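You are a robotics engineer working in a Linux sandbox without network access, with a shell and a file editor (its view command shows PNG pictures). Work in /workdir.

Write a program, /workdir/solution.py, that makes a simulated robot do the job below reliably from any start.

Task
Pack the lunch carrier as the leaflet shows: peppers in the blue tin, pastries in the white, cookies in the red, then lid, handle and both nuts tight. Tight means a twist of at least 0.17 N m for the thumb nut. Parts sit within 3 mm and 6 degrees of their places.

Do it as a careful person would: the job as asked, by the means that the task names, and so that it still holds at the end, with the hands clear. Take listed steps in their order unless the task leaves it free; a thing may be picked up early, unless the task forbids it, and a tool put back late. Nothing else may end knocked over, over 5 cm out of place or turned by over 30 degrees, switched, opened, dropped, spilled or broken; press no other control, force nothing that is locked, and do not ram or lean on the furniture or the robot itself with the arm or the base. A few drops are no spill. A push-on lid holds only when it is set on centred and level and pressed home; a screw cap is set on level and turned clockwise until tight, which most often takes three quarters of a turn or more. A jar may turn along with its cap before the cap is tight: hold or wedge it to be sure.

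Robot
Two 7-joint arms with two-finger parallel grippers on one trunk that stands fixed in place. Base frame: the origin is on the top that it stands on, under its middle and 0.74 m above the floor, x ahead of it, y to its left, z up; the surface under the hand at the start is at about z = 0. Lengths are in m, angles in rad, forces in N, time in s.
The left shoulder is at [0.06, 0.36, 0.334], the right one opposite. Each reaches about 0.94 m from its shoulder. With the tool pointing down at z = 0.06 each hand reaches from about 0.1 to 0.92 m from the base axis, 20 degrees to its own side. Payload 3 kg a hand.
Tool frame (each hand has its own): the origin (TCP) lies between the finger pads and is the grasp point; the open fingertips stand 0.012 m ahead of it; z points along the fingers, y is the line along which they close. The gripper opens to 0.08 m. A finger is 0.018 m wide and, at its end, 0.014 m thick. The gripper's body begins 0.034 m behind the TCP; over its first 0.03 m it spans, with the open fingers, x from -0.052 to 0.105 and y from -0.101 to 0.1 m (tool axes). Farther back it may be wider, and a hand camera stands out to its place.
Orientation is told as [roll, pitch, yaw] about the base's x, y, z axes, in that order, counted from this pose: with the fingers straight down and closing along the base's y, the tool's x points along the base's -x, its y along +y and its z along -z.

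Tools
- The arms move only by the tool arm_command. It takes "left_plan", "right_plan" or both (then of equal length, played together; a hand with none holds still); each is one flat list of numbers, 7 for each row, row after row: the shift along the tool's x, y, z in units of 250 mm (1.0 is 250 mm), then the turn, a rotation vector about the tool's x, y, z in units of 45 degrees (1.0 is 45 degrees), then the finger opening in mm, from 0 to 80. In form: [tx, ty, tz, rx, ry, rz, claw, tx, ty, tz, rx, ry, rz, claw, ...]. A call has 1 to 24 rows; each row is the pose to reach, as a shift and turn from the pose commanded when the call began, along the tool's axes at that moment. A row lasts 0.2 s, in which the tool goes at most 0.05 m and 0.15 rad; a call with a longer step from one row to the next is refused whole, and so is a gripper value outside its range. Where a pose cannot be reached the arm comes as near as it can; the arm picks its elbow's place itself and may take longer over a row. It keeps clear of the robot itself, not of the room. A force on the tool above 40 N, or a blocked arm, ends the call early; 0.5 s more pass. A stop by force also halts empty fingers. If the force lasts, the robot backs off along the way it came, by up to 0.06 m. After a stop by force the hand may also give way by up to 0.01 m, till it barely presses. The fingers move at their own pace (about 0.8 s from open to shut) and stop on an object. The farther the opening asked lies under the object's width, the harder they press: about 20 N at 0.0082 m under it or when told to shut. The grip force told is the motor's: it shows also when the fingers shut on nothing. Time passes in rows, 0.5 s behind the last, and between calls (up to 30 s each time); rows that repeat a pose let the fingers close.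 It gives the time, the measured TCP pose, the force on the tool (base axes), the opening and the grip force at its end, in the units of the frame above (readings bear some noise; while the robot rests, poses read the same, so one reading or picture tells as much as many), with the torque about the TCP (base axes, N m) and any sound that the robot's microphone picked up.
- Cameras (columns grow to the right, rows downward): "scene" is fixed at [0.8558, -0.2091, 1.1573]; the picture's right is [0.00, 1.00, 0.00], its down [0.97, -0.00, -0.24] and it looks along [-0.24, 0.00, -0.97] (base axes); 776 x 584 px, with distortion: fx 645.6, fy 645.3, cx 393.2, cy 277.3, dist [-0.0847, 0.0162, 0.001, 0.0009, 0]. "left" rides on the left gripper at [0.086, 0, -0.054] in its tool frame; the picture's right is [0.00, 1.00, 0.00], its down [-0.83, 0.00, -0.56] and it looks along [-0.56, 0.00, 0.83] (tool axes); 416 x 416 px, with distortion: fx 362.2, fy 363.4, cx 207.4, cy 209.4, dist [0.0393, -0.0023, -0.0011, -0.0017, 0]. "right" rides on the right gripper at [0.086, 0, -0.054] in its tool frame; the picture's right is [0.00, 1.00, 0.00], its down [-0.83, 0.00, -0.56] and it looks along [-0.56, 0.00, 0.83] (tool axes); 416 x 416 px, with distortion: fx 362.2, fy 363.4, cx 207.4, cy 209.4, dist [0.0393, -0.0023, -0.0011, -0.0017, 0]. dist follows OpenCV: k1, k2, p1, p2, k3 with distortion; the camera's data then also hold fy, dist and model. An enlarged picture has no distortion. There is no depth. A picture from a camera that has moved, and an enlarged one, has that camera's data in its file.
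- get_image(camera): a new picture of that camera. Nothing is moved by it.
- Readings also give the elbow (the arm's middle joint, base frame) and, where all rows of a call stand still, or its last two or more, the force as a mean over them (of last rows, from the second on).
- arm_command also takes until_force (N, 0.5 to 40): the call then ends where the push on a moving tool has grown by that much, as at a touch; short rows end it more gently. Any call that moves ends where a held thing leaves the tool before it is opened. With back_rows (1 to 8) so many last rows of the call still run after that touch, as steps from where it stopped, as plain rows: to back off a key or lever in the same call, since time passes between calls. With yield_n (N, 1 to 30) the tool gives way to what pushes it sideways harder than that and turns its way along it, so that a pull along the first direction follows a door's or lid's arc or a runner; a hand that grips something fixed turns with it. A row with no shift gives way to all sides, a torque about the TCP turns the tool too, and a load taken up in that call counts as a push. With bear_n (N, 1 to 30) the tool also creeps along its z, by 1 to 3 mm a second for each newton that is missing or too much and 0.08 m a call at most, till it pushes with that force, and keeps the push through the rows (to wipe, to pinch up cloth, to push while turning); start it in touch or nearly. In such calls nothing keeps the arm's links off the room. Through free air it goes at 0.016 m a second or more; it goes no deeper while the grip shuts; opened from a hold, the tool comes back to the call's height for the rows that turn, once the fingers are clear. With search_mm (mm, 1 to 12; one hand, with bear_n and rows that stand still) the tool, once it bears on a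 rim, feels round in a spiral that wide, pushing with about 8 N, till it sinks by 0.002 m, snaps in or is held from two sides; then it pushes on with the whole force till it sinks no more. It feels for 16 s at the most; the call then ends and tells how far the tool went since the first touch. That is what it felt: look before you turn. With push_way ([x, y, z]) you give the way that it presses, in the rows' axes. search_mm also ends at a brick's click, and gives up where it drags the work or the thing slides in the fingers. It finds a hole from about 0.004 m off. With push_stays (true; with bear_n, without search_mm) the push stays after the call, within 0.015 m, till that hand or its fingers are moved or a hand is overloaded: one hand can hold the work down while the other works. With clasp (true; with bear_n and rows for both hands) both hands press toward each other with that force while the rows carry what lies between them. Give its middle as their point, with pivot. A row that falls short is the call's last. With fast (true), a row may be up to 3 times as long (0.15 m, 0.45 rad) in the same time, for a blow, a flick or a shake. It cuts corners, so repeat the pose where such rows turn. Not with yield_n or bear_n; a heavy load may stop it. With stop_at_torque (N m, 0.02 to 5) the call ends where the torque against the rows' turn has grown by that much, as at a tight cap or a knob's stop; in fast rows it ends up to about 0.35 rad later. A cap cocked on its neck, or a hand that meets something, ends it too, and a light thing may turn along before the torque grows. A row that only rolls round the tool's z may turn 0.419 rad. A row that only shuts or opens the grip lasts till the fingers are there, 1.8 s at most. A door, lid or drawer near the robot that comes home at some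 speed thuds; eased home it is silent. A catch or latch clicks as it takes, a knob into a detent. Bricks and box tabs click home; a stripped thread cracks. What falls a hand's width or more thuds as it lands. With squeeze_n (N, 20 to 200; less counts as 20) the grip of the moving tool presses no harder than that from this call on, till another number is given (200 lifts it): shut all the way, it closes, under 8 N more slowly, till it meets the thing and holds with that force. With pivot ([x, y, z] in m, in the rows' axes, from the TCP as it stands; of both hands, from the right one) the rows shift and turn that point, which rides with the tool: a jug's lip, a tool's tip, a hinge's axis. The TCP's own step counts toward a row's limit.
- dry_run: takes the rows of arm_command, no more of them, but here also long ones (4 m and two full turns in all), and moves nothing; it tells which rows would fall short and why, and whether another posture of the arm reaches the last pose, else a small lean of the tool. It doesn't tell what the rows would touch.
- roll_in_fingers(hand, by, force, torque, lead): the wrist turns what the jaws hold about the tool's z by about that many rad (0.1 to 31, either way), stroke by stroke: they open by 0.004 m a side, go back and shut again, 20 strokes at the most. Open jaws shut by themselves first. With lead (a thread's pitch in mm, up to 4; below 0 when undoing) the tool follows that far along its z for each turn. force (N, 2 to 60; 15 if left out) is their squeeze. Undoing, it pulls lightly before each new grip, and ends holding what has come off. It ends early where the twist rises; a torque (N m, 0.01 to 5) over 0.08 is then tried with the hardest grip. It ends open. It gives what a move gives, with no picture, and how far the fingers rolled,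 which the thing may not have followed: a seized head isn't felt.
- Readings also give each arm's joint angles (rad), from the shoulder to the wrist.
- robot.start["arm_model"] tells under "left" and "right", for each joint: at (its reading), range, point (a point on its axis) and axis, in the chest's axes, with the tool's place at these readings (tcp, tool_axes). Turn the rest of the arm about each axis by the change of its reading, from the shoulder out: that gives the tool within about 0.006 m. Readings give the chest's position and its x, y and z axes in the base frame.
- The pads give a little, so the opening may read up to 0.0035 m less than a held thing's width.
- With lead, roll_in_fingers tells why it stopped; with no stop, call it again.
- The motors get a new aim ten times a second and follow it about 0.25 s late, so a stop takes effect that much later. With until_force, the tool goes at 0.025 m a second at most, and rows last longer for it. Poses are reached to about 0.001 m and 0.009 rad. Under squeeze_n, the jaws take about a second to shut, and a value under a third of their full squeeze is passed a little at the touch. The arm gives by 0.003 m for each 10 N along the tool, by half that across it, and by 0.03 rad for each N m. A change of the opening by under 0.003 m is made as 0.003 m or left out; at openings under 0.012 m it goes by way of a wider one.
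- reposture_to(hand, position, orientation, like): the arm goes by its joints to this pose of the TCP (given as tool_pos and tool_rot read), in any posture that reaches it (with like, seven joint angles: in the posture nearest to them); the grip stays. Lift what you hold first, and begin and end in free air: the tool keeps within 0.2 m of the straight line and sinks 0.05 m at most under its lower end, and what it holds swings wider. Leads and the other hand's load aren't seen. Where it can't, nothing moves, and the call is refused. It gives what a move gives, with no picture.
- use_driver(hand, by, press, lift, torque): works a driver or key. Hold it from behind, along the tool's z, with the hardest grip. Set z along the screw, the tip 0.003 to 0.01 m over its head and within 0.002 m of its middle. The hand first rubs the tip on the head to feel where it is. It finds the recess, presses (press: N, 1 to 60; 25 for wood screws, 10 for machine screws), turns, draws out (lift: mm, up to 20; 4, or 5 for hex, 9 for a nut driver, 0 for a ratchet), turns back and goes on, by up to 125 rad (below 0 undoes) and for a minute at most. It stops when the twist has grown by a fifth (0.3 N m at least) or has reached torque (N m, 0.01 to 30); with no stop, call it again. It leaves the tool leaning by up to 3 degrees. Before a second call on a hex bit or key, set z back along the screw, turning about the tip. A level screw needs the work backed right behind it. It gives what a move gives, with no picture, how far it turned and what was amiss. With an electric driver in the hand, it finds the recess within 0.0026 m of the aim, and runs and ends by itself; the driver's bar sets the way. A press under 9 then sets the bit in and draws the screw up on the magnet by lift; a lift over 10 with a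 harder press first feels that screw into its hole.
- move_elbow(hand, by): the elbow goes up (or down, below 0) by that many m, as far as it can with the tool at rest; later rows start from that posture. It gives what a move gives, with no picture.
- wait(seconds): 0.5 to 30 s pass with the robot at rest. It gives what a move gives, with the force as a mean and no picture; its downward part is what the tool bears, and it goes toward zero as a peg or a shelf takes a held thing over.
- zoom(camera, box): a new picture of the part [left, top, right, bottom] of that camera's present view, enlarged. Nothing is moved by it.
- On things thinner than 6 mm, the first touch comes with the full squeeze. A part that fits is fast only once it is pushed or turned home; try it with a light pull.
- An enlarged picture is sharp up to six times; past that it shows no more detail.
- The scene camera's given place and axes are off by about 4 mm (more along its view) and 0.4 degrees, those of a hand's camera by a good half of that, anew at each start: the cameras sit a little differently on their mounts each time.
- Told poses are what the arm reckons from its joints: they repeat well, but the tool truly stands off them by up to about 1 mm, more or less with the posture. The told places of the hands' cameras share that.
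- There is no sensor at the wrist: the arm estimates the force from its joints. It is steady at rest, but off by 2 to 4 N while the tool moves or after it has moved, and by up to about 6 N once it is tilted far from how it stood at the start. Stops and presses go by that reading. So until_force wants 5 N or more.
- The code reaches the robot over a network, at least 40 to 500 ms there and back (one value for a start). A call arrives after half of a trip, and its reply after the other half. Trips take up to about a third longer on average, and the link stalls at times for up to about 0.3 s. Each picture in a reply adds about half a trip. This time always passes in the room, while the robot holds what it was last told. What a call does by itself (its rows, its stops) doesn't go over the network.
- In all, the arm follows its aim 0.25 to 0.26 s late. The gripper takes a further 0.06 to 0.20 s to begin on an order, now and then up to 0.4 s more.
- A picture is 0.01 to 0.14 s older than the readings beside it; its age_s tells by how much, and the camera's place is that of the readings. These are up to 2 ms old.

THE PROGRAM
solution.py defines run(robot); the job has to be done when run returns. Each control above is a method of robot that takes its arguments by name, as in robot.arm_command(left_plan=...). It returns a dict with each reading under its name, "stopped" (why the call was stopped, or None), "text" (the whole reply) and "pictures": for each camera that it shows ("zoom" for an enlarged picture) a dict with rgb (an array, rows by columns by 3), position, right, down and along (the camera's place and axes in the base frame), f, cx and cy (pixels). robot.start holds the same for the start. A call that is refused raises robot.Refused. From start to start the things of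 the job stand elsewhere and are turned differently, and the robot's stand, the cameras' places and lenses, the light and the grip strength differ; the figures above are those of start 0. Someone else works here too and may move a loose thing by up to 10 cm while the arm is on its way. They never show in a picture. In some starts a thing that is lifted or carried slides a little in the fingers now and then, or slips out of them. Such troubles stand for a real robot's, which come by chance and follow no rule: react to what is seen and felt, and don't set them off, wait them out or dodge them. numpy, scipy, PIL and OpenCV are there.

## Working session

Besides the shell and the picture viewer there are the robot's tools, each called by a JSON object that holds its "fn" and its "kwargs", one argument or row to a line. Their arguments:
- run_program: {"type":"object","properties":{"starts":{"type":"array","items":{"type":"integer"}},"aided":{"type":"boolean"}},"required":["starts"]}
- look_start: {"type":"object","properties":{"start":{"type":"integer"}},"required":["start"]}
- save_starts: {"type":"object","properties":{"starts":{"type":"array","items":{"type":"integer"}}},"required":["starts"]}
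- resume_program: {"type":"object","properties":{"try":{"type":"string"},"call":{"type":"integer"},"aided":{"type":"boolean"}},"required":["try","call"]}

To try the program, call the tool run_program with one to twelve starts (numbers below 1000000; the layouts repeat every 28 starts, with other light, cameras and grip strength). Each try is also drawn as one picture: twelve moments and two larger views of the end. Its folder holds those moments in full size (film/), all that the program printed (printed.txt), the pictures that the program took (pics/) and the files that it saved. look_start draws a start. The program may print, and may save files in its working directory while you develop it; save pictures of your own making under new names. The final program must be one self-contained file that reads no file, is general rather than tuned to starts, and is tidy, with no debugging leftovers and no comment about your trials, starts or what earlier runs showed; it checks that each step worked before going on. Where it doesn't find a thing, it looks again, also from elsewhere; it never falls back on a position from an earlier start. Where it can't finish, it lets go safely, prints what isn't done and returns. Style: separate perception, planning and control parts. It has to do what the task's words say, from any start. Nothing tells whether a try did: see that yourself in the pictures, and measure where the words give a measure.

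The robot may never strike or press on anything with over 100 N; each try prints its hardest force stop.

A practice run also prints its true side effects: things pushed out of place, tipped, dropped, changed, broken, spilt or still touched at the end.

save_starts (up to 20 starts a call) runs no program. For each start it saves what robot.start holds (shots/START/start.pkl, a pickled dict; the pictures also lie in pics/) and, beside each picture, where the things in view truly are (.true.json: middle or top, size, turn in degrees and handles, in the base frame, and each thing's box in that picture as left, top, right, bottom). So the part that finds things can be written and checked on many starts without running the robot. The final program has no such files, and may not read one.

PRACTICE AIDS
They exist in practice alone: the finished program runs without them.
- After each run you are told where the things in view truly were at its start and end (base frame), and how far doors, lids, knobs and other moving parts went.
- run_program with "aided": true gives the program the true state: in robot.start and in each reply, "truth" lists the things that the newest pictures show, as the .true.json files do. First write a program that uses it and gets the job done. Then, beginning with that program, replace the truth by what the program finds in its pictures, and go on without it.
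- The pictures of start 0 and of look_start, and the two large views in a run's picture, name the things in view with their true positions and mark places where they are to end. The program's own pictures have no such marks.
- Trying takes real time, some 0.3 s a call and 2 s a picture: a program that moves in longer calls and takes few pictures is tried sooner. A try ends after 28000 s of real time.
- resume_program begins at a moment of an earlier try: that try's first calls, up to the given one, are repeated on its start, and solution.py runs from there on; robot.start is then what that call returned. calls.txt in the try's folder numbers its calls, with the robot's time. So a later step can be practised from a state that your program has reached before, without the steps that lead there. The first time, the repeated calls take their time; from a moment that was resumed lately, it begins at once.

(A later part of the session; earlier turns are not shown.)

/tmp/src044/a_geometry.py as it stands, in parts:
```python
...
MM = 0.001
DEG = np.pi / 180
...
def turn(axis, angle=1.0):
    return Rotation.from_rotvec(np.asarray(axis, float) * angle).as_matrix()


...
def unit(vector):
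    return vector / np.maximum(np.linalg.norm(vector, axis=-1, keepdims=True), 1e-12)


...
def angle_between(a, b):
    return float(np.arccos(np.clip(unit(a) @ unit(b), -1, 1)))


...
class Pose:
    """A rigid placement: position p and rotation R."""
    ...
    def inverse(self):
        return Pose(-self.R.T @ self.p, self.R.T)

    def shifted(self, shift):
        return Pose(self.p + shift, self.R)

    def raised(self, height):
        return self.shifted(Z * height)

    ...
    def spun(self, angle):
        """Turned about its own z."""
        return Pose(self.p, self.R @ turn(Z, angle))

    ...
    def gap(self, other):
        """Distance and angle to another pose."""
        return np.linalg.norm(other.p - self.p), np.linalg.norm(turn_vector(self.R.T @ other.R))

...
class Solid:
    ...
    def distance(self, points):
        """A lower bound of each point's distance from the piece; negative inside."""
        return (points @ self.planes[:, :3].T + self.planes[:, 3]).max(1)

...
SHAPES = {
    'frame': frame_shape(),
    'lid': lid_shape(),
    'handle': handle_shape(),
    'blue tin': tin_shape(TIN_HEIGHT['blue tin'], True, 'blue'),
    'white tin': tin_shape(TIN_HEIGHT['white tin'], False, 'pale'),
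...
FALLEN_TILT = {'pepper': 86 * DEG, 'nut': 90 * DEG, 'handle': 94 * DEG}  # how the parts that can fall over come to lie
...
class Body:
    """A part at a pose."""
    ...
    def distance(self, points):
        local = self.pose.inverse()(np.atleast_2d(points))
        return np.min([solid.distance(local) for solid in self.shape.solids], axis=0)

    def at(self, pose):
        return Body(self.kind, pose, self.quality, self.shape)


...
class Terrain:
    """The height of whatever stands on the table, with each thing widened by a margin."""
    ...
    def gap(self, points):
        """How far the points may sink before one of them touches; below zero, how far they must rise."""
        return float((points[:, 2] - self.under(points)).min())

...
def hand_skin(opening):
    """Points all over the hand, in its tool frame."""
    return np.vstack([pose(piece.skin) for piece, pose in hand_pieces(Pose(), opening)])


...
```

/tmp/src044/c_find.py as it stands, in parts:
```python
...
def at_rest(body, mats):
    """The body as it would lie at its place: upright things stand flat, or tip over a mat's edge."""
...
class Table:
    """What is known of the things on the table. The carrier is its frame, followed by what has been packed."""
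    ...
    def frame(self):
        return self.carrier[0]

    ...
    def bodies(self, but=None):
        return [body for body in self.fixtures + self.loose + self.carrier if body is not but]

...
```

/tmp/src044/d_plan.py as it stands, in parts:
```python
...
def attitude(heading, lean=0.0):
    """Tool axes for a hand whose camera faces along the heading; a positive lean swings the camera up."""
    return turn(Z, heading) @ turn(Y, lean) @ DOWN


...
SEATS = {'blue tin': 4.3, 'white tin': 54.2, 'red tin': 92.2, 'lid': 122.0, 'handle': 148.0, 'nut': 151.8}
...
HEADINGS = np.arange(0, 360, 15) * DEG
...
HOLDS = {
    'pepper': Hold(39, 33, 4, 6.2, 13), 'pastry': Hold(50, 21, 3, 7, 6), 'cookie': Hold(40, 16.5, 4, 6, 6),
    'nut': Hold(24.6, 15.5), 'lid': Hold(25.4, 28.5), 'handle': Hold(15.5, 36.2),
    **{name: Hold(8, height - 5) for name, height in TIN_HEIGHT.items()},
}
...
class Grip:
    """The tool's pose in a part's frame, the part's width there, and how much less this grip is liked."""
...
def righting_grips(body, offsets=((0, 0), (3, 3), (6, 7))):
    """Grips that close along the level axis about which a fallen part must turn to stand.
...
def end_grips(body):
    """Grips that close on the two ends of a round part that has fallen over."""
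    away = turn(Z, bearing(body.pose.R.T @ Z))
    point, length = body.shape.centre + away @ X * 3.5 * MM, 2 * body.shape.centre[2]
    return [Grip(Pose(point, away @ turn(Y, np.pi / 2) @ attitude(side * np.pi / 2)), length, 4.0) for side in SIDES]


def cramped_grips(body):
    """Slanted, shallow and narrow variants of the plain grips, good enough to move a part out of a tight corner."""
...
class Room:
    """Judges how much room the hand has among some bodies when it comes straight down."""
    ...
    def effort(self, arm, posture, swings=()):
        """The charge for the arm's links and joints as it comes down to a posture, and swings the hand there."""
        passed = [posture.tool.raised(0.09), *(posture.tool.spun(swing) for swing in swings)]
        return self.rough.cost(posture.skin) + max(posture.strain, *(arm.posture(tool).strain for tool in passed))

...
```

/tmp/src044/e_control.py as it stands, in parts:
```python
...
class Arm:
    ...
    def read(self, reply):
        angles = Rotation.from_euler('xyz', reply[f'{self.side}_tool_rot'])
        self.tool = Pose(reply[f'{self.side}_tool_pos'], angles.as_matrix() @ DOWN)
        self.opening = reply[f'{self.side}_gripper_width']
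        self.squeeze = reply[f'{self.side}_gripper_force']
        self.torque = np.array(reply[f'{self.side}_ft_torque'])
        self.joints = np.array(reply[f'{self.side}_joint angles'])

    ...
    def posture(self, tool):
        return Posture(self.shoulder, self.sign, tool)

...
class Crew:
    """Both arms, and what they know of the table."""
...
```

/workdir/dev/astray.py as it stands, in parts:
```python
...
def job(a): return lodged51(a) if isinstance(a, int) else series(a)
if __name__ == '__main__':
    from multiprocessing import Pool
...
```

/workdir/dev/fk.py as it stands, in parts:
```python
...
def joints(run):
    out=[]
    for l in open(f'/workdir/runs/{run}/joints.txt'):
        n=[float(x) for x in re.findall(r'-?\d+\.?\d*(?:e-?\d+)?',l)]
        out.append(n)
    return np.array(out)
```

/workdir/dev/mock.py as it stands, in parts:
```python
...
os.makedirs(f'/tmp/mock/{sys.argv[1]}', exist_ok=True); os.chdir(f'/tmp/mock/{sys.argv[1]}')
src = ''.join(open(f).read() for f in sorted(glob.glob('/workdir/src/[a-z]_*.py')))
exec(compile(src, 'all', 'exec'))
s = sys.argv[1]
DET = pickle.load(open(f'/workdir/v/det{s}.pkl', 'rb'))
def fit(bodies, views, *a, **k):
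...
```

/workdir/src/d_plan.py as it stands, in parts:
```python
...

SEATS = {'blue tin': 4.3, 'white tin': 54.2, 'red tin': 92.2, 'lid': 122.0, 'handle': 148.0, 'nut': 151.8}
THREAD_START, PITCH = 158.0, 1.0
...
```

```bash
cd /workdir && grep -B6 -A6 "leant" runs/044_start150/log.txt | cut -c1-330; grep -H "twist ->" runs/044*/log.txt | sed -E 's/runs\/044_start([0-9]+).*twist -> ([-0-9.]+).*/\1:\2/' | tr '\n' ' '; tail -n 3 runs/044_start157/truth.txt | cut -c1-1500
```

```text
[ 358  800.5]  fit078 pick | cookie p=[461.06 221.6    8.  ] yaw=0.0 tilt=0.0 q=0.81 d=[1.13 0.02 0.  ] r=[-0.  0.  0.] slips [[-0.0, -0.0, 0.6]] 
[ 359  804.0]     arm {'left_plan': 3, 'until_force': 7.0} l [467.3 222.   24.4] h-0.2 F[-0.2  0.1  1.3] Tz0.05 w53.4/0.0  
[ 360  805.4]     arm {'left_plan': 1, 'squeeze_n': 20} l [467.3 222.1  24.4] h0.2 F[0.  0.5 1.4] Tz0.03 w38.1/7.7  
[ 361  806.7]     arm {'left_plan': 2} l [467.4 221.8  49.3] h0.2 F[ 0.   1.6 -0.5] Tz-0.04 w38.1/8.0  
[ 362  806.7]  fit079 holds | cookie p=[460.82 221.77  32.11] yaw=-0.0 tilt=1.7 q=0.82 d=[-0.01  0.01 -0.79] r=[-0.29  1.7  -0.01] slips [[0.0, -0.0, 0.2]] paint 1.00 cpu 0.1
[ 362  806.7] pick -> True cpu 0.4
[ 363  810.1]     arm {'left_plan': 9, 'right_plan': 9} l [ 450.9 -100.   196.3] h45.2 F[0.  1.  0.8] Tz0.03 w38.1/7.7 r [ 515.2 -338.9  363.6] h100.0 F[0.3 3.4 0.7] Tz0.11 w20.7/0.1  the left upper arm leant on something, up to 6 N
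[ 365  810.1] gauge left  red tin
[ 365  810.1]  fit080 gauge | cookie p=[ 446.42 -104.41  178.05] yaw=44.9 tilt=1.0 q=0.75 d=[-0.16  0.05 -0.86] r=[-0.96  0.35 -0.03] | red tin p=[470.79 -80.43  92.2 ] yaw=90.2 tilt=0.0 q=0.74 d=[ 0.73 -0.24  0.  ] r=[-0.    0.    0.16] slips [[0.2, 0.2, 0.1], [0.1, -0.6, -0.6]] paint 1.00 cpu 0.9
[ 365  810.1] gauge -> load in tool [ 4.9   0.01 18.67] nominal [ 4.24  0.   17.04] rot [0.79 2.49 0.34] cpu 1.0
[ 366  815.2]     arm {'left_plan': 4, 'until_force': 7.0} l [452.3 -98.7 149.4] h45.7 F[0.7 1.4 1.1] Tz0.1 w38.1/7.3  
[ 368  815.2] gauge left  red tin
[ 368  815.2]  fit081 gauge | cookie p=[ 447.49 -103.43  131.49] yaw=45.4 tilt=1.0 q=0.73 d=[-0.46 -0.79  0.42] r=[ 0.83 -0.43  0.01] | red tin p=[470.42 -79.96  92.2 ] yaw=90.1 tilt=0.0 q=0.69 d=[-0.37  0.47  0.  ] r=[-0.    0.   -0.06] slips [[-0.1, 0.7, 0.0], [-0.3, -0.1, -0.7]] paint 1.00 cpu 1.0
--
[ 428  925.9] gauge left  red tin
[ 428  925.9]  fit092 gauge | cookie p=[493.16 -58.39 131.13] yaw=-134.8 tilt=2.4 q=0.67 d=[-0.23 -0.38 -0.45] r=[-1.81  1.41  0.03] | red tin p=[470.36 -80.22  92.2 ] yaw=90.2 tilt=0.0 q=0.69 d=[0.3  0.03 0.  ] r=[-0.   -0.    0.04] slips [[-0.4, 0.3, 0.1], [0.1, 0.1, -0.6]] paint 1.00 cpu 1.0
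[ 428  925.9] gauge -> load in tool [ 3.98  0.53 16.74] nominal [ 4.24  0.   17.04] rot [-0.5   0.15 -0.36] cpu 1.1
[ 429  930.0]     arm {'left_plan': 2, 'until_force': 7.0} l [489.3 -60.5 128.1] h-135.1 F[0.7 0.9 1.3] Tz0.02 w38.8/8.2  
[ 430  931.3]     arm {'left_plan': 1} l [489.2 -60.5 128.1] h-135.1 F[0.7 1.  1.4] Tz0.02 w42.8/0.1  
[ 431  932.5]     arm {'left_plan': 2} l [488.6 -60.9 216.9] h-135.2 F[ 0.3  1.  -0.5] Tz0.03 w42.8/0.1  
[ 433  936.2]     arm {'left_plan': 10} l [493.  -57.7 207.5] h-59.9 F[-0.5  1.1  0. ] Tz0.0 w42.8/0.0  the left upper arm leant on something, up to 7 N
[ 434  937.6]     elbow left [ 1.21  0.45 -0.49  1.8   0.16  1.15 -0.38]  
[ 435  937.6] confirm cookie 
[ 435  937.6]  fit093 fit_placed | cookie p=[493.64 -56.87  97.36] yaw=-134.8 tilt=0.3 q=0.82 d=[ 0.69  0.5  -0.84] r=[0.32 0.06 0.  ] | red tin p=[470.33 -80.41  92.2 ] yaw=89.9 tilt=0.0 q=0.79 d=[-0.03 -0.19  0.  ] r=[ 0.    0.   -0.33] slips [[0.2, -0.0, -0.1], [-0.3, 0.0, 0.1]] paint 1.00 cpu 1.2
[ 435  937.6]  fit094 fit_placed | cookie p=[493.7  -56.74  97.94] yaw=-134.8 tilt=0.0 q=0.80 d=[ 0.73  0.69 -0.26] r=[0. 0. 0.] | red tin p=[470.34 -80.42  92.2 ] yaw=89.9 tilt=0.0 q=0.79 d=[-0.03 -0.19  0.  ] r=[ 0.   0.  -0.3] slips [[0.2, -0.0, -0.1], [-0.2, 0.0, 0.2]] paint 1.00 cpu 1.0
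[ 435  937.6] confirm -> rel [ 23.71 -23.34   6.  ] want (22.7, -22.7, 6.0) error 1.2 mm 0.0 deg cpu 2.4
[ 435  937.6] done packing a cookie
119:0.24 119:0.36 123:0.26 123:0.31 142:0.17 142:0.22 142:0.34 144:0.30 144:0.28 148:0.15 148:0.22 148:0.23 149:0.29 149:0.26 150:0.27 150:0.23 152:0.21 152:0.19 155:0.17 155:0.22 155:0.24 157:0.10 157:0.29 157:0.30 641 left [('carrier frame', [0.458, -0.165, 0.082], 90.0, 0, [0.0, 0.165], {}), ('blue food tin', [0.459, -0.165, 0.032], 90.0, 0, [0.004, 0.06], {}), ('white food tin', [0.458, -0.166, 0.076], -90.0, 0, [0.054, 0.098], {}), ('red food tin', [0.458, -0.164, 0.11], -90.0, 0, [0.092, 0.128], {}), ('stuffed pepper', [0.436, -0.142, 0.03], 51.0, 0, [0.01, 0.051], {}), ('stuffed pepper', [0.482, -0.187, 0.03], 37.0, 0, [0.01, 0.051], {}), ('stuffed pepper', [0.481, -0.142, 0.03], -4.0, 0, [0.01, 0.051], {}), ('coiled pastry', [0.458, -0.139, 0.07], -62.0, 0, [0.06, 0.081], {}), ('coiled pastry', [0.458, -0.194, 0.07], 30.0, 0, [0.06, 0.081], {}), ('syrup cookie', [0.436, -0.142, 0.109], 171.0, 0, [0.098, 0.12], {}), ('syrup cookie', [0.481, -0.186, 0.109], -7.0, 0, [0.098, 0.12], {}), ('syrup cookie', [0.481, -0.142, 0.109], 141.0, 0, [0.098, 0.12], {}), ('syrup cookie', [0.437, -0.186, 0.109], -162.0, 0, [0.098, 0.12], {}), ('carrier lid', [0.459, -0.163, 0.135], 1.0, 0, [0.122, 0.148], {}), ('carrier handle', [0.458, -0.165, 0.17], 89.0, 1, [0.147, 0.194], {}), ('thumb nut', [0.459, -0.095, 0.157], 13.0, 1, [0.151, 0.163], {})]
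655 right [('carrier frame', [0.458, -0.165, 0.082], 90.0, 0, [0.0, 0.165], {}), ('blue food tin', [0.459, -0.165, 0.032], 90.0, 0, [0.004, 0.06], {}), ('white food tin', [0.458, -0.165, 0.076], -90.0, 0, [0.054, 0.098], {}), ('red food tin', [0.458, -0.164, 0.11], -90.0, 0, [0.092, 0.128], {}), ('stuffed pepper', [0.436, -0.142, 0.03], 50.0, 0, [0.01, 0.051], {}), ('stuffed pepper', [0.482, -0.187, 0.03], 37.0, 0, [0.01, 0.051], {}), ('stuffed pepper', [0.481, -0.142, 0.03], -4.0, 0, [0.01, 0.051], {}), ('coiled pastry', [0.458, -0.138, 0.07], -62.0, 0, [0.06, 0.081], {}), ('coiled pastry', [0.458, -0.193, 0.07], 30.0, 0, [0.06, 0.081], {}), ('syrup cookie', [0.436, -0.141, 0.109], 171.0, 0, [0.098, 0.12], {}), ('syrup cookie', [0.481, -0.186, 0.109], -7.0, 0, [0.098, 0.12], {}), ('syrup cookie', [0.481, -0.142, 0.109], 141.0, 0, [0.098, 0.12], {}), ('syrup cookie', [0.437, -0.186, 0.109], -162.0, 0, [0.098, 0.12], {}), ('carrier lid', [0.459, -0.163, 0.135], 0.0, 0, [0.122, 0.148], {}), ('carrier handle', [0.458, -0.165, 0.17], 89.0, 1, [0.147, 0.194], {}), ('thumb nut', [0.459, -0.095, 0.157], 12.0, 1, [0.151, 0.163], {})]
657 right [('carrier frame', [0.458, -0.165, 0.082], 90.0, 0, [0.0, 0.165], {}), ('blue food tin', [0.459, -0.165, 0.032], 90.0, 0, [0.004, 0.06], {}), ('white food tin', [0.458, -0.165, 0.076], -90.0, 0, [0.054, 0.098], {}), ('red food tin', [0.458, -0.164, 0.11], -90.0, 0, [0.092, 0.128], {}), ('stuffed pepper', [0.436, -0.142, 0.03], 50.0, 0, [0.01, 0.051], {}), ('stuffed pepper', [0.482, -0.187, 0.03], 37.0, 0, [0.01, 0.051], {}), ('stuffed pepper', [0.481, -0.142, 0.03], -4.0, 0, [0.01, 0.051], {}), ('coiled pastry', [0.458, -0.138, 0.07], -62.0, 0, [0.06, 0.081], {}), ('coiled pastry', [0.458, -0.193, 0.07], 30.0, 0, [0.06, 0.081], {}), ('syrup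 cookie', [0.436, -0.141, 0.109], 171.0, 0, [0.098, 0.12], {}), ('syrup cookie', [0.481, -0.186, 0.109], -7.0, 0, [0.098, 0.12], {}), ('syrup cookie', [0.481, -0.142, 0.109], 141.0, 0, [0.098, 0.12], {}), ('syrup cookie', [0.437, -0.186, 0.109], -162.0, 0, [0.098, 0.12], {}), ('carrier lid', [0.459, -0.163, 0.135], 0.0, 0, [0.122, 0.148], {}), ('carrier handle', [0.458, -0.165, 0.17], 89.0, 1, [0.147, 0.194], {}), ('thumb nut', [0.459, -0.095, 0.157], 12.0, 1, [0.151, 0.163], {})]
```

```bash
cd /workdir && cat > /tmp/cover2.py <<'EOF'
"""which grips reach a part at the foot of the carrier (picks only)"""
import sys, pickle, glob, time
src = ''.join(open(f).read() for f in sorted(glob.glob('/workdir/src/[a-z]_*.py')))
exec(compile(src, 'all', 'exec'))
class R: start = pickle.load(open('/workdir/shots/20/start.pkl', 'rb'))
crew = Crew(R)
def cases(kind, lying, N, seed=1):
    rng = np.random.default_rng(seed); n = 0
    while n < N:
        s = rng.integers(28); DET = pickle.load(open(f'/workdir/v/det{s}.pkl', 'rb'))
        t = Table()
        for k, v in DET.items(): setattr(t, k, [Body(x[0], Pose(x[1], x[2]), 0.8) for x in v])
        names = ['blue tin', 'pepper', 'white tin', 'pastry', 'red tin', 'cookie', 'lid', 'handle', 'nut']
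        done = names[:names.index(kind)]
        same = [b for b in t.loose if b.kind == kind]
        same = sorted(same, key=lambda b: np.linalg.norm(b.centre - t.frame.centre))[rng.integers(1, len(same) + 1):]
        t.loose = [b for b in t.loose if b.kind not in done and b.kind != kind] + same
        for k in done:
            if k in SEATS: t.carrier.append(Body(k, t.frame.pose.raised(SEATS[k] * MM)))
        a, r, yaw = rng.uniform(30, 150) * DEG, (57 * MM + SHAPES[kind].solids[0].points[:, 0].max() + rng.uniform(0, 30) * MM), rng.uniform(0, 2 * np.pi)
        Rm = turn(Z, yaw) @ (turn(Y, FALLEN_TILT[kind]) if lying else np.eye(3))
        c = t.frame.pose.p + r * np.array([np.cos(a), np.sin(a), 0])
        body = at_rest(Body(kind, Pose(c - Rm @ SHAPES[kind].centre, Rm)), t.mats)
        if min(o.distance(body.skin).min() for o in t.loose + t.carrier) < 0.1 * MM: continue
        n += 1; t.loose.append(body); yield s, t, body, r, a
def reach(t, body, grips, others=None):
    others = others or t.bodies(but=body)
    terrain, own, rough = Terrain(others, 2 * MM), Terrain([body], 2 * MM), None
    origins = [body.pose.spun(a) for a in HEADINGS] if not body.fallen else [body.pose]
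    for g in sorted(grips, key=lambda g: g.cost):
        skin = g.pose(hand_skin(g.wide)); coarse = skin[::23]
        for o in origins:
            if terrain.gap(o(coarse)) > 1.2 * MM and terrain.gap(o(skin)) > 1.2 * MM and own.gap(o(skin)) > 1.2 * MM:
                rough = rough or Room(others)
                if any(rough.effort(arm, arm.posture(o @ g.pose)) < np.inf for arm in crew.arms): return g
def fine(body, leans, asides, backs):
    if body.fallen:
        plain = sorted(righting_grips(body, [(2, 3.5)]), key=lambda grip: (body.pose.R @ grip.pose.R)[2, 2])[:2] + end_grips(body)
    else:
        hold = HOLDS[body.kind]; plain = [Grip(Pose(Z * hold.height * MM, attitude(0)), hold.width * MM)]
    return [Grip(grip.pose @ Pose(np.array([aside, 0, -back]) * MM, turn(Y, lean * DEG)), grip.width, abs(lean) / 16 + abs(aside) / 4 + back, 5 * MM)
            for grip, lean, aside, back in itertools.product(plain, leans, asides, backs)]
if __name__ == '__main__':
    kind, lying, N = sys.argv[1], int(sys.argv[2]), int(sys.argv[3]); bad = np.zeros(4, int)
    for s, t, body, r, a in cases(kind, lying, N):
        if reach(t, body, [g for g in cramped_grips(body) if g.play < 6 * MM]): continue
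        g1 = reach(t, body, fine(body, range(-56, 57, 4), (-8, -4, 0, 4, 8), (0, 3, 5.8)))
        g2 = g1 or reach(t, body, fine(body, range(-56, 57, 8), (-8, -4, 0, 4, 8), (0, 3)), t.fixtures + t.carrier)
        away = unit((body.centre - t.frame.centre) * (1, 1, 0)); moved = [b.at(b.pose.shifted(-away * 35 * MM)) for b in t.carrier]
        g3 = reach(t, body, [g for g in cramped_grips(body) if g.play < 6 * MM], t.fixtures + t.loose[:-1] + moved)
        bad += [1, not g1, not g2, not g3]
        print(' ', s, (t.frame.pose.inverse()(body.centre) / MM).round(), 'r', round(r / MM), 'tilt', round(body.pose.tilt / DEG), 'fine', bool(g1) and (round(angle_between((body.pose.R @ g1.pose.R)[:, 2], -Z) / DEG), round(g1.cost, 1)), 'no neighbours', bool(g2), 'carrier moved', bool(g3), flush=True)
    print(kind, lying, 'of', N, 'fail now/fine/fine without neighbours/carrier moved', bad)
EOF
export OMP_NUM_THREADS=1 OPENBLAS_NUM_THREADS=1; ( (timeout 250 python3 /tmp/cover2.py cookie 0 50; timeout 150 python3 /tmp/cover2.py pastry 0 50) > /tmp/c1.txt 2>&1 &) ; (timeout 150 python3 /tmp/cover2.py pepper 1 50; timeout 100 python3 /tmp/cover2.py pepper 0 50;  timeout 200 python3 /tmp/cover2.py nut 0 30) > /tmp/c2.txt 2>&1; sleep 3; cat /tmp/c1.txt; cat /tmp/c2.txt
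```

```text
  13 [-46.  67.  11.] r 81 tilt 0 fine (52, 7.2) no neighbours True carrier moved True
  6 [102.  -5.  16.] r 102 tilt 21 fine (61, 5.0) no neighbours True carrier moved True
  22 [-28.  81.  11.] r 86 tilt 0 fine False no neighbours False carrier moved True
  20 [81. 46. 11.] r 93 tilt 0 fine (24, 2.5) no neighbours True carrier moved True
  20 [48. 79. 11.] r 92 tilt 0 fine False no neighbours False carrier moved True
  11 [79. 53. 13.] r 95 tilt 7 fine (56, 5.2) no neighbours True carrier moved True
  12 [ 79. -52.  11.] r 95 tilt 0 fine (40, 4.5) no neighbours True carrier moved True
  1 [73. 64. 11.] r 97 tilt 0 fine (16, 3.0) no neighbours True carrier moved True
  11 [ 75. -36.  11.] r 83 tilt 0 fine (48, 10.8) no neighbours True carrier moved True
  23 [-69.  43.  11.] r 81 tilt 0 fine (52, 7.2) no neighbours True carrier moved True
  7 [ -6. -80.  15.] r 80 tilt 18 fine (65, 5.0) no neighbours True carrier moved True
  11 [ 80. -32.  13.] r 86 tilt 9 fine (33, 6.2) no neighbours True carrier moved True
  19 [70. 68. 11.] r 98 tilt 0 fine False no neighbours False carrier moved True
  20 [58. 56. 11.] r 81 tilt 0 fine False no neighbours False carrier moved True
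  16 [61. 73. 11.] r 96 tilt 0 fine False no neighbours False carrier moved True
  26 [54. 84. 11.] r 100 tilt 0 fine False no neighbours False carrier moved False
  6 [96. 33. 15.] r 101 tilt 19 fine (28, 2.5) no neighbours True carrier moved True
  11 [66. 41. 11.] r 78 tilt 0 fine False no neighbours False carrier moved True
  12 [ 17. -79.  14.] r 81 tilt 15 fine (59, 4.8) no neighbours True carrier moved True
  4 [91. 43. 15.] r 101 tilt 19 fine (35, 2.8) no neighbours True carrier moved True
  10 [78. 50. 11.] r 93 tilt 0 fine (28, 3.8) no neighbours True carrier moved True
cookie 0 of 50 fail now/fine/fine without neighbours/carrier moved [21  7  7  1]
  6 [106.  -5.  17.] r 106 tilt 21 fine (65, 3.2) no neighbours True carrier moved True
  14 [107.   6.  15.] r 108 tilt 13 fine (35, 3.8) no neighbours True carrier moved True
  26 [56. 88. 11.] r 104 tilt 0 fine False no neighbours False carrier moved True
pastry 0 of 50 fail now/fine/fine without neighbours/carrier moved [3 1 1 0]
  6 [101.  -5.  25.] r 101 tilt 86 fine False no neighbours True carrier moved True
  22 [-28.  81.  19.] r 86 tilt 86 fine (30, 1.8) no neighbours True carrier moved True
  0 [61. 68. 19.] r 91 tilt 86 fine False no neighbours False carrier moved False
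  20 [48. 79. 19.] r 92 tilt 86 fine False no neighbours False carrier moved True
  17 [ 49. -83.  19.] r 96 tilt 86 fine False no neighbours True carrier moved True
  23 [-69.  43.  19.] r 81 tilt 86 fine False no neighbours False carrier moved True
  9 [13. 93. 19.] r 94 tilt 86 fine False no neighbours False carrier moved True
  15 [-56. -63.  19.] r 84 tilt 86 fine False no neighbours False carrier moved False
  17 [85. 24. 25.] r 88 tilt 86 fine False no neighbours False carrier moved True
  25 [ 78. -58.  19.] r 98 tilt 86 fine False no neighbours False carrier moved True
  3 [ 95. -17.  19.] r 97 tilt 86 fine False no neighbours False carrier moved False
  11 [ 80. -31.  19.] r 86 tilt 86 fine False no neighbours False carrier moved True
  19 [70. 68. 19.] r 97 tilt 86 fine (2, 3.2) no neighbours True carrier moved True
  22 [89. 57. 19.] r 106 tilt 86 fine False no neighbours False carrier moved True
  20 [58. 56. 19.] r 80 tilt 86 fine False no neighbours False carrier moved True
  19 [ 79. -27.  19.] r 84 tilt 86 fine False no neighbours False carrier moved True
  16 [61. 73. 19.] r 95 tilt 86 fine False no neighbours False carrier moved True
  16 [ 77. -44.  19.] r 88 tilt 86 fine False no neighbours False carrier moved True
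  26 [54. 84. 19.] r 99 tilt 86 fine False no neighbours False carrier moved False
  24 [ 73. -50.  19.] r 88 tilt 86 fine False no neighbours False carrier moved True
  6 [95. 33. 25.] r 101 tilt 86 fine False no neighbours False carrier moved True
  4 [91. 43. 25.] r 100 tilt 86 fine False no neighbours False carrier moved True
  9 [38. 69. 19.] r 79 tilt 86 fine False no neighbours False carrier moved False
  10 [78. 50. 19.] r 92 tilt 86 fine False no neighbours False carrier moved True
pepper 1 of 50 fail now/fine/fine without neighbours/carrier moved [24 22 20  5]
  6 [101.  -5.  25.] r 101 tilt 30 fine (31, 4.2) no neighbours True carrier moved True
  17 [85. 24. 23.] r 88 tilt 39 fine False no neighbours False carrier moved True
  4 [91. 43. 24.] r 100 tilt 37 fine (72, 2.8) no neighbours True carrier moved True
pepper 0 of 50 fail now/fine/fine without neighbours/carrier moved [3 1 1 0]
  13 [-42.  61.   6.] r 74 tilt 0 fine False no neighbours False carrier moved True
  6 [94. -5.  6.] r 94 tilt 0 fine False no neighbours False carrier moved True
  22 [-26.  74.   6.] r 78 tilt 0 fine False no neighbours False carrier moved True
  27 [ -6. -75.   6.] r 75 tilt 0 fine False no neighbours False carrier moved True
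  0 [56. 62.  6.] r 84 tilt 0 fine (28, 5.8) no neighbours True carrier moved True
  20 [75. 42.  6.] r 86 tilt 0 fine (48, 10.8) no neighbours True carrier moved True
  20 [44. 72.  6.] r 85 tilt 0 fine False no neighbours False carrier moved True
  11 [73. 49.  6.] r 88 tilt 0 fine (28, 5.8) no neighbours True carrier moved True
  12 [ 73. -48.   6.] r 87 tilt 0 fine (28, 6.8) no neighbours True carrier moved True
  9 [-3. 85.  6.] r 85 tilt 0 fine (28, 6.8) no neighbours True carrier moved True
  1 [67. 59.  6.] r 90 tilt 0 fine (48, 9.8) no neighbours True carrier moved True
  11 [ 68. -32.   6.] r 76 tilt 0 fine False no neighbours False carrier moved True
  23 [-62.  39.   6.] r 74 tilt 0 fine False no neighbours False carrier moved True
  9 [12. 86.  6.] r 87 tilt 0 fine (28, 4.8) no neighbours True carrier moved True
  2 [78. 50.  6.] r 92 tilt 0 fine (16, 3.0) no neighbours True carrier moved True
  4 [86. 26.  6.] r 90 tilt 0 fine (28, 6.8) no neighbours True carrier moved True
  15 [-52. -57.   6.] r 77 tilt 0 fine (32, 7.0) no neighbours True carrier moved True
  17 [78. 22.  6.] r 81 tilt 0 fine False no neighbours False carrier moved True
  14 [95.  6.  6.] r 95 tilt 0 fine False no neighbours False carrier moved True
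  2 [61. 60.  6.] r 86 tilt 0 fine (28, 5.8) no neighbours True carrier moved True
  21 [-23. -73.   6.] r 77 tilt 0 fine False no neighbours False carrier moved True
  25 [ 72. -54.   6.] r 90 tilt 0 fine (28, 4.8) no neighbours True carrier moved True
  6 [62. 67.  6.] r 91 tilt 0 fine (16, 3.0) no neighbours True carrier moved True
  7 [ -6. -72.   6.] r 73 tilt 0 fine False no neighbours False carrier moved True
  11 [ 73. -29.   6.] r 79 tilt 0 fine False no neighbours False carrier moved True
nut 0 of 30 fail now/fine/fine without neighbours/carrier moved [25 12 12  0]
```

```bash
cd /workdir && awk '$1>=360 && $1<=364 || $1>=431 && $1<=434' runs/044_start150/joints.txt | cut -c1-70; grep -m1 "^leaflet" runs/044_start150/log.txt; python3 - <<'EOF'
import glob, re, ast
rows=[]
for f in sorted(glob.glob('/workdir/runs/0[34]*_start*/joints.txt')):
    run=f.split('/')[-2]
    if int(run[:3])<35: continue
    log=open(f.replace('joints','log')).read()
    m=re.search(r'^leaflet p=\[([^]]*)\] yaw=([-\d.]+)',log,re.M)
    lean=[int(x) for x in re.findall(r'^\[\s*(\d+).*leant',log,re.M)]
    J=[(int(l.split()[0]),ast.literal_eval(l[l.index('['):l.index(']')+1])) for l in open(f)]
    top=max(J,key=lambda j:j[1][0])
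    rows.append((top[1][0],run,int(run.split('start')[1])%28,top,m and m.groups(),lean))
for r in sorted(rows,reverse=True)[:14]: print(r[1:])
print([ (r[1],r[5]) for r in rows if r[5]])
EOF
```

```text
360 [0.775, 0.429, -0.367, 2.498, 0.531, 0.387, -0.072] [0.141, 0.426,
361 [0.82, 0.354, -0.428, 2.522, 0.452, 0.435, -0.012] [0.141, 0.426, 
363 [1.281, 0.363, -0.454, 1.993, 0.311, 0.843, 1.431] [0.066, -0.234,
431 [1.267, 0.328, -0.494, 1.993, 0.066, 0.866, -1.607] [0.08, -0.635,
433 [1.368, 0.501, -0.667, 1.798, 0.262, 1.164, -0.445] [0.08, -0.635,
434 [1.213, 0.454, -0.489, 1.801, 0.162, 1.148, -0.384] [0.08, -0.635,
leaflet p=[320.16 174.52   0.  ] yaw=-3.2 tilt=0.0 q=0.86
('037_start98', 14, (465, [1.901, 0.12, -1.206, 2.32, 0.211, 0.869, 0.44]), ('293.07  69.04   0.  ', '-0.9'), [])
('044_start149', 9, (254, [1.616, 0.557, -0.661, 1.782, 0.483, 0.953, 1.494]), ('315.45  96.51   0.  ', '-0.3'), [])
('044_start157', 17, (278, [1.573, 0.62, -0.735, 1.738, 0.571, 0.983, 1.381]), ('338.77 115.78   0.  ', '-3.2'), [])
('037_start105', 21, (588, [1.562, 0.543, -0.529, 1.911, -1.073, 0.805, -1.002]), ('309.68  75.75   0.  ', '-8.4'), [])
('035_start93', 9, (257, [1.532, 0.424, -0.613, 1.909, 0.553, 0.976, 1.129]), ('319.94 100.3    0.  ', '-0.3'), [])
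('043_start134', 22, (287, [1.531, 0.464, -0.606, 1.864, 0.599, 0.932, 1.398]), ('315.02 105.14   0.  ', '-1.0'), [])
('043_start123', 11, (682, [1.52, 0.178, -0.454, 2.262, 0.11, 0.712, 0.297]), ('290.17  85.68   0.  ', '3.7'), [])
('044_start123', 11, (270, [1.429, 0.524, -0.658, 1.782, 0.609, 1.068, 1.0]), ('290.18  85.66   0.  ', '3.7'), [])
('044_start119', 7, (135, [1.429, 0.559, -0.674, 1.792, 0.192, 0.817, -2.107]), ('295.89  81.19   0.  ', '9.8'), [])
('035_start83', 27, (101, [1.424, 0.728, -0.567, 1.45, 0.661, 1.07, 1.59]), ('307.12  97.06   0.  ', '5.5'), [])
('044_start148', 8, (254, [1.414, 0.476, -0.579, 1.831, 0.483, 1.038, 0.63]), ('316.25 115.5    0.  ', '-2.6'), [])
('043_start139', 27, (89, [1.412, 0.618, -0.569, 1.581, 0.278, 1.25, -0.384]), ('307.37  93.54   0.  ', '5.2'), [])
('043_start128', 16, (306, [1.41, 0.483, -0.583, 1.819, 0.567, 1.0, 1.196]), ('342.22 137.28   0.01', '-2.8'), [])
('035_start70', 14, (323, [1.401, 0.726, -0.632, 1.51, 0.531, 1.086, 1.201]), ('295.03  69.01   0.  ', '-1.0'), [])
[('044_start150', [363, 433])]
```

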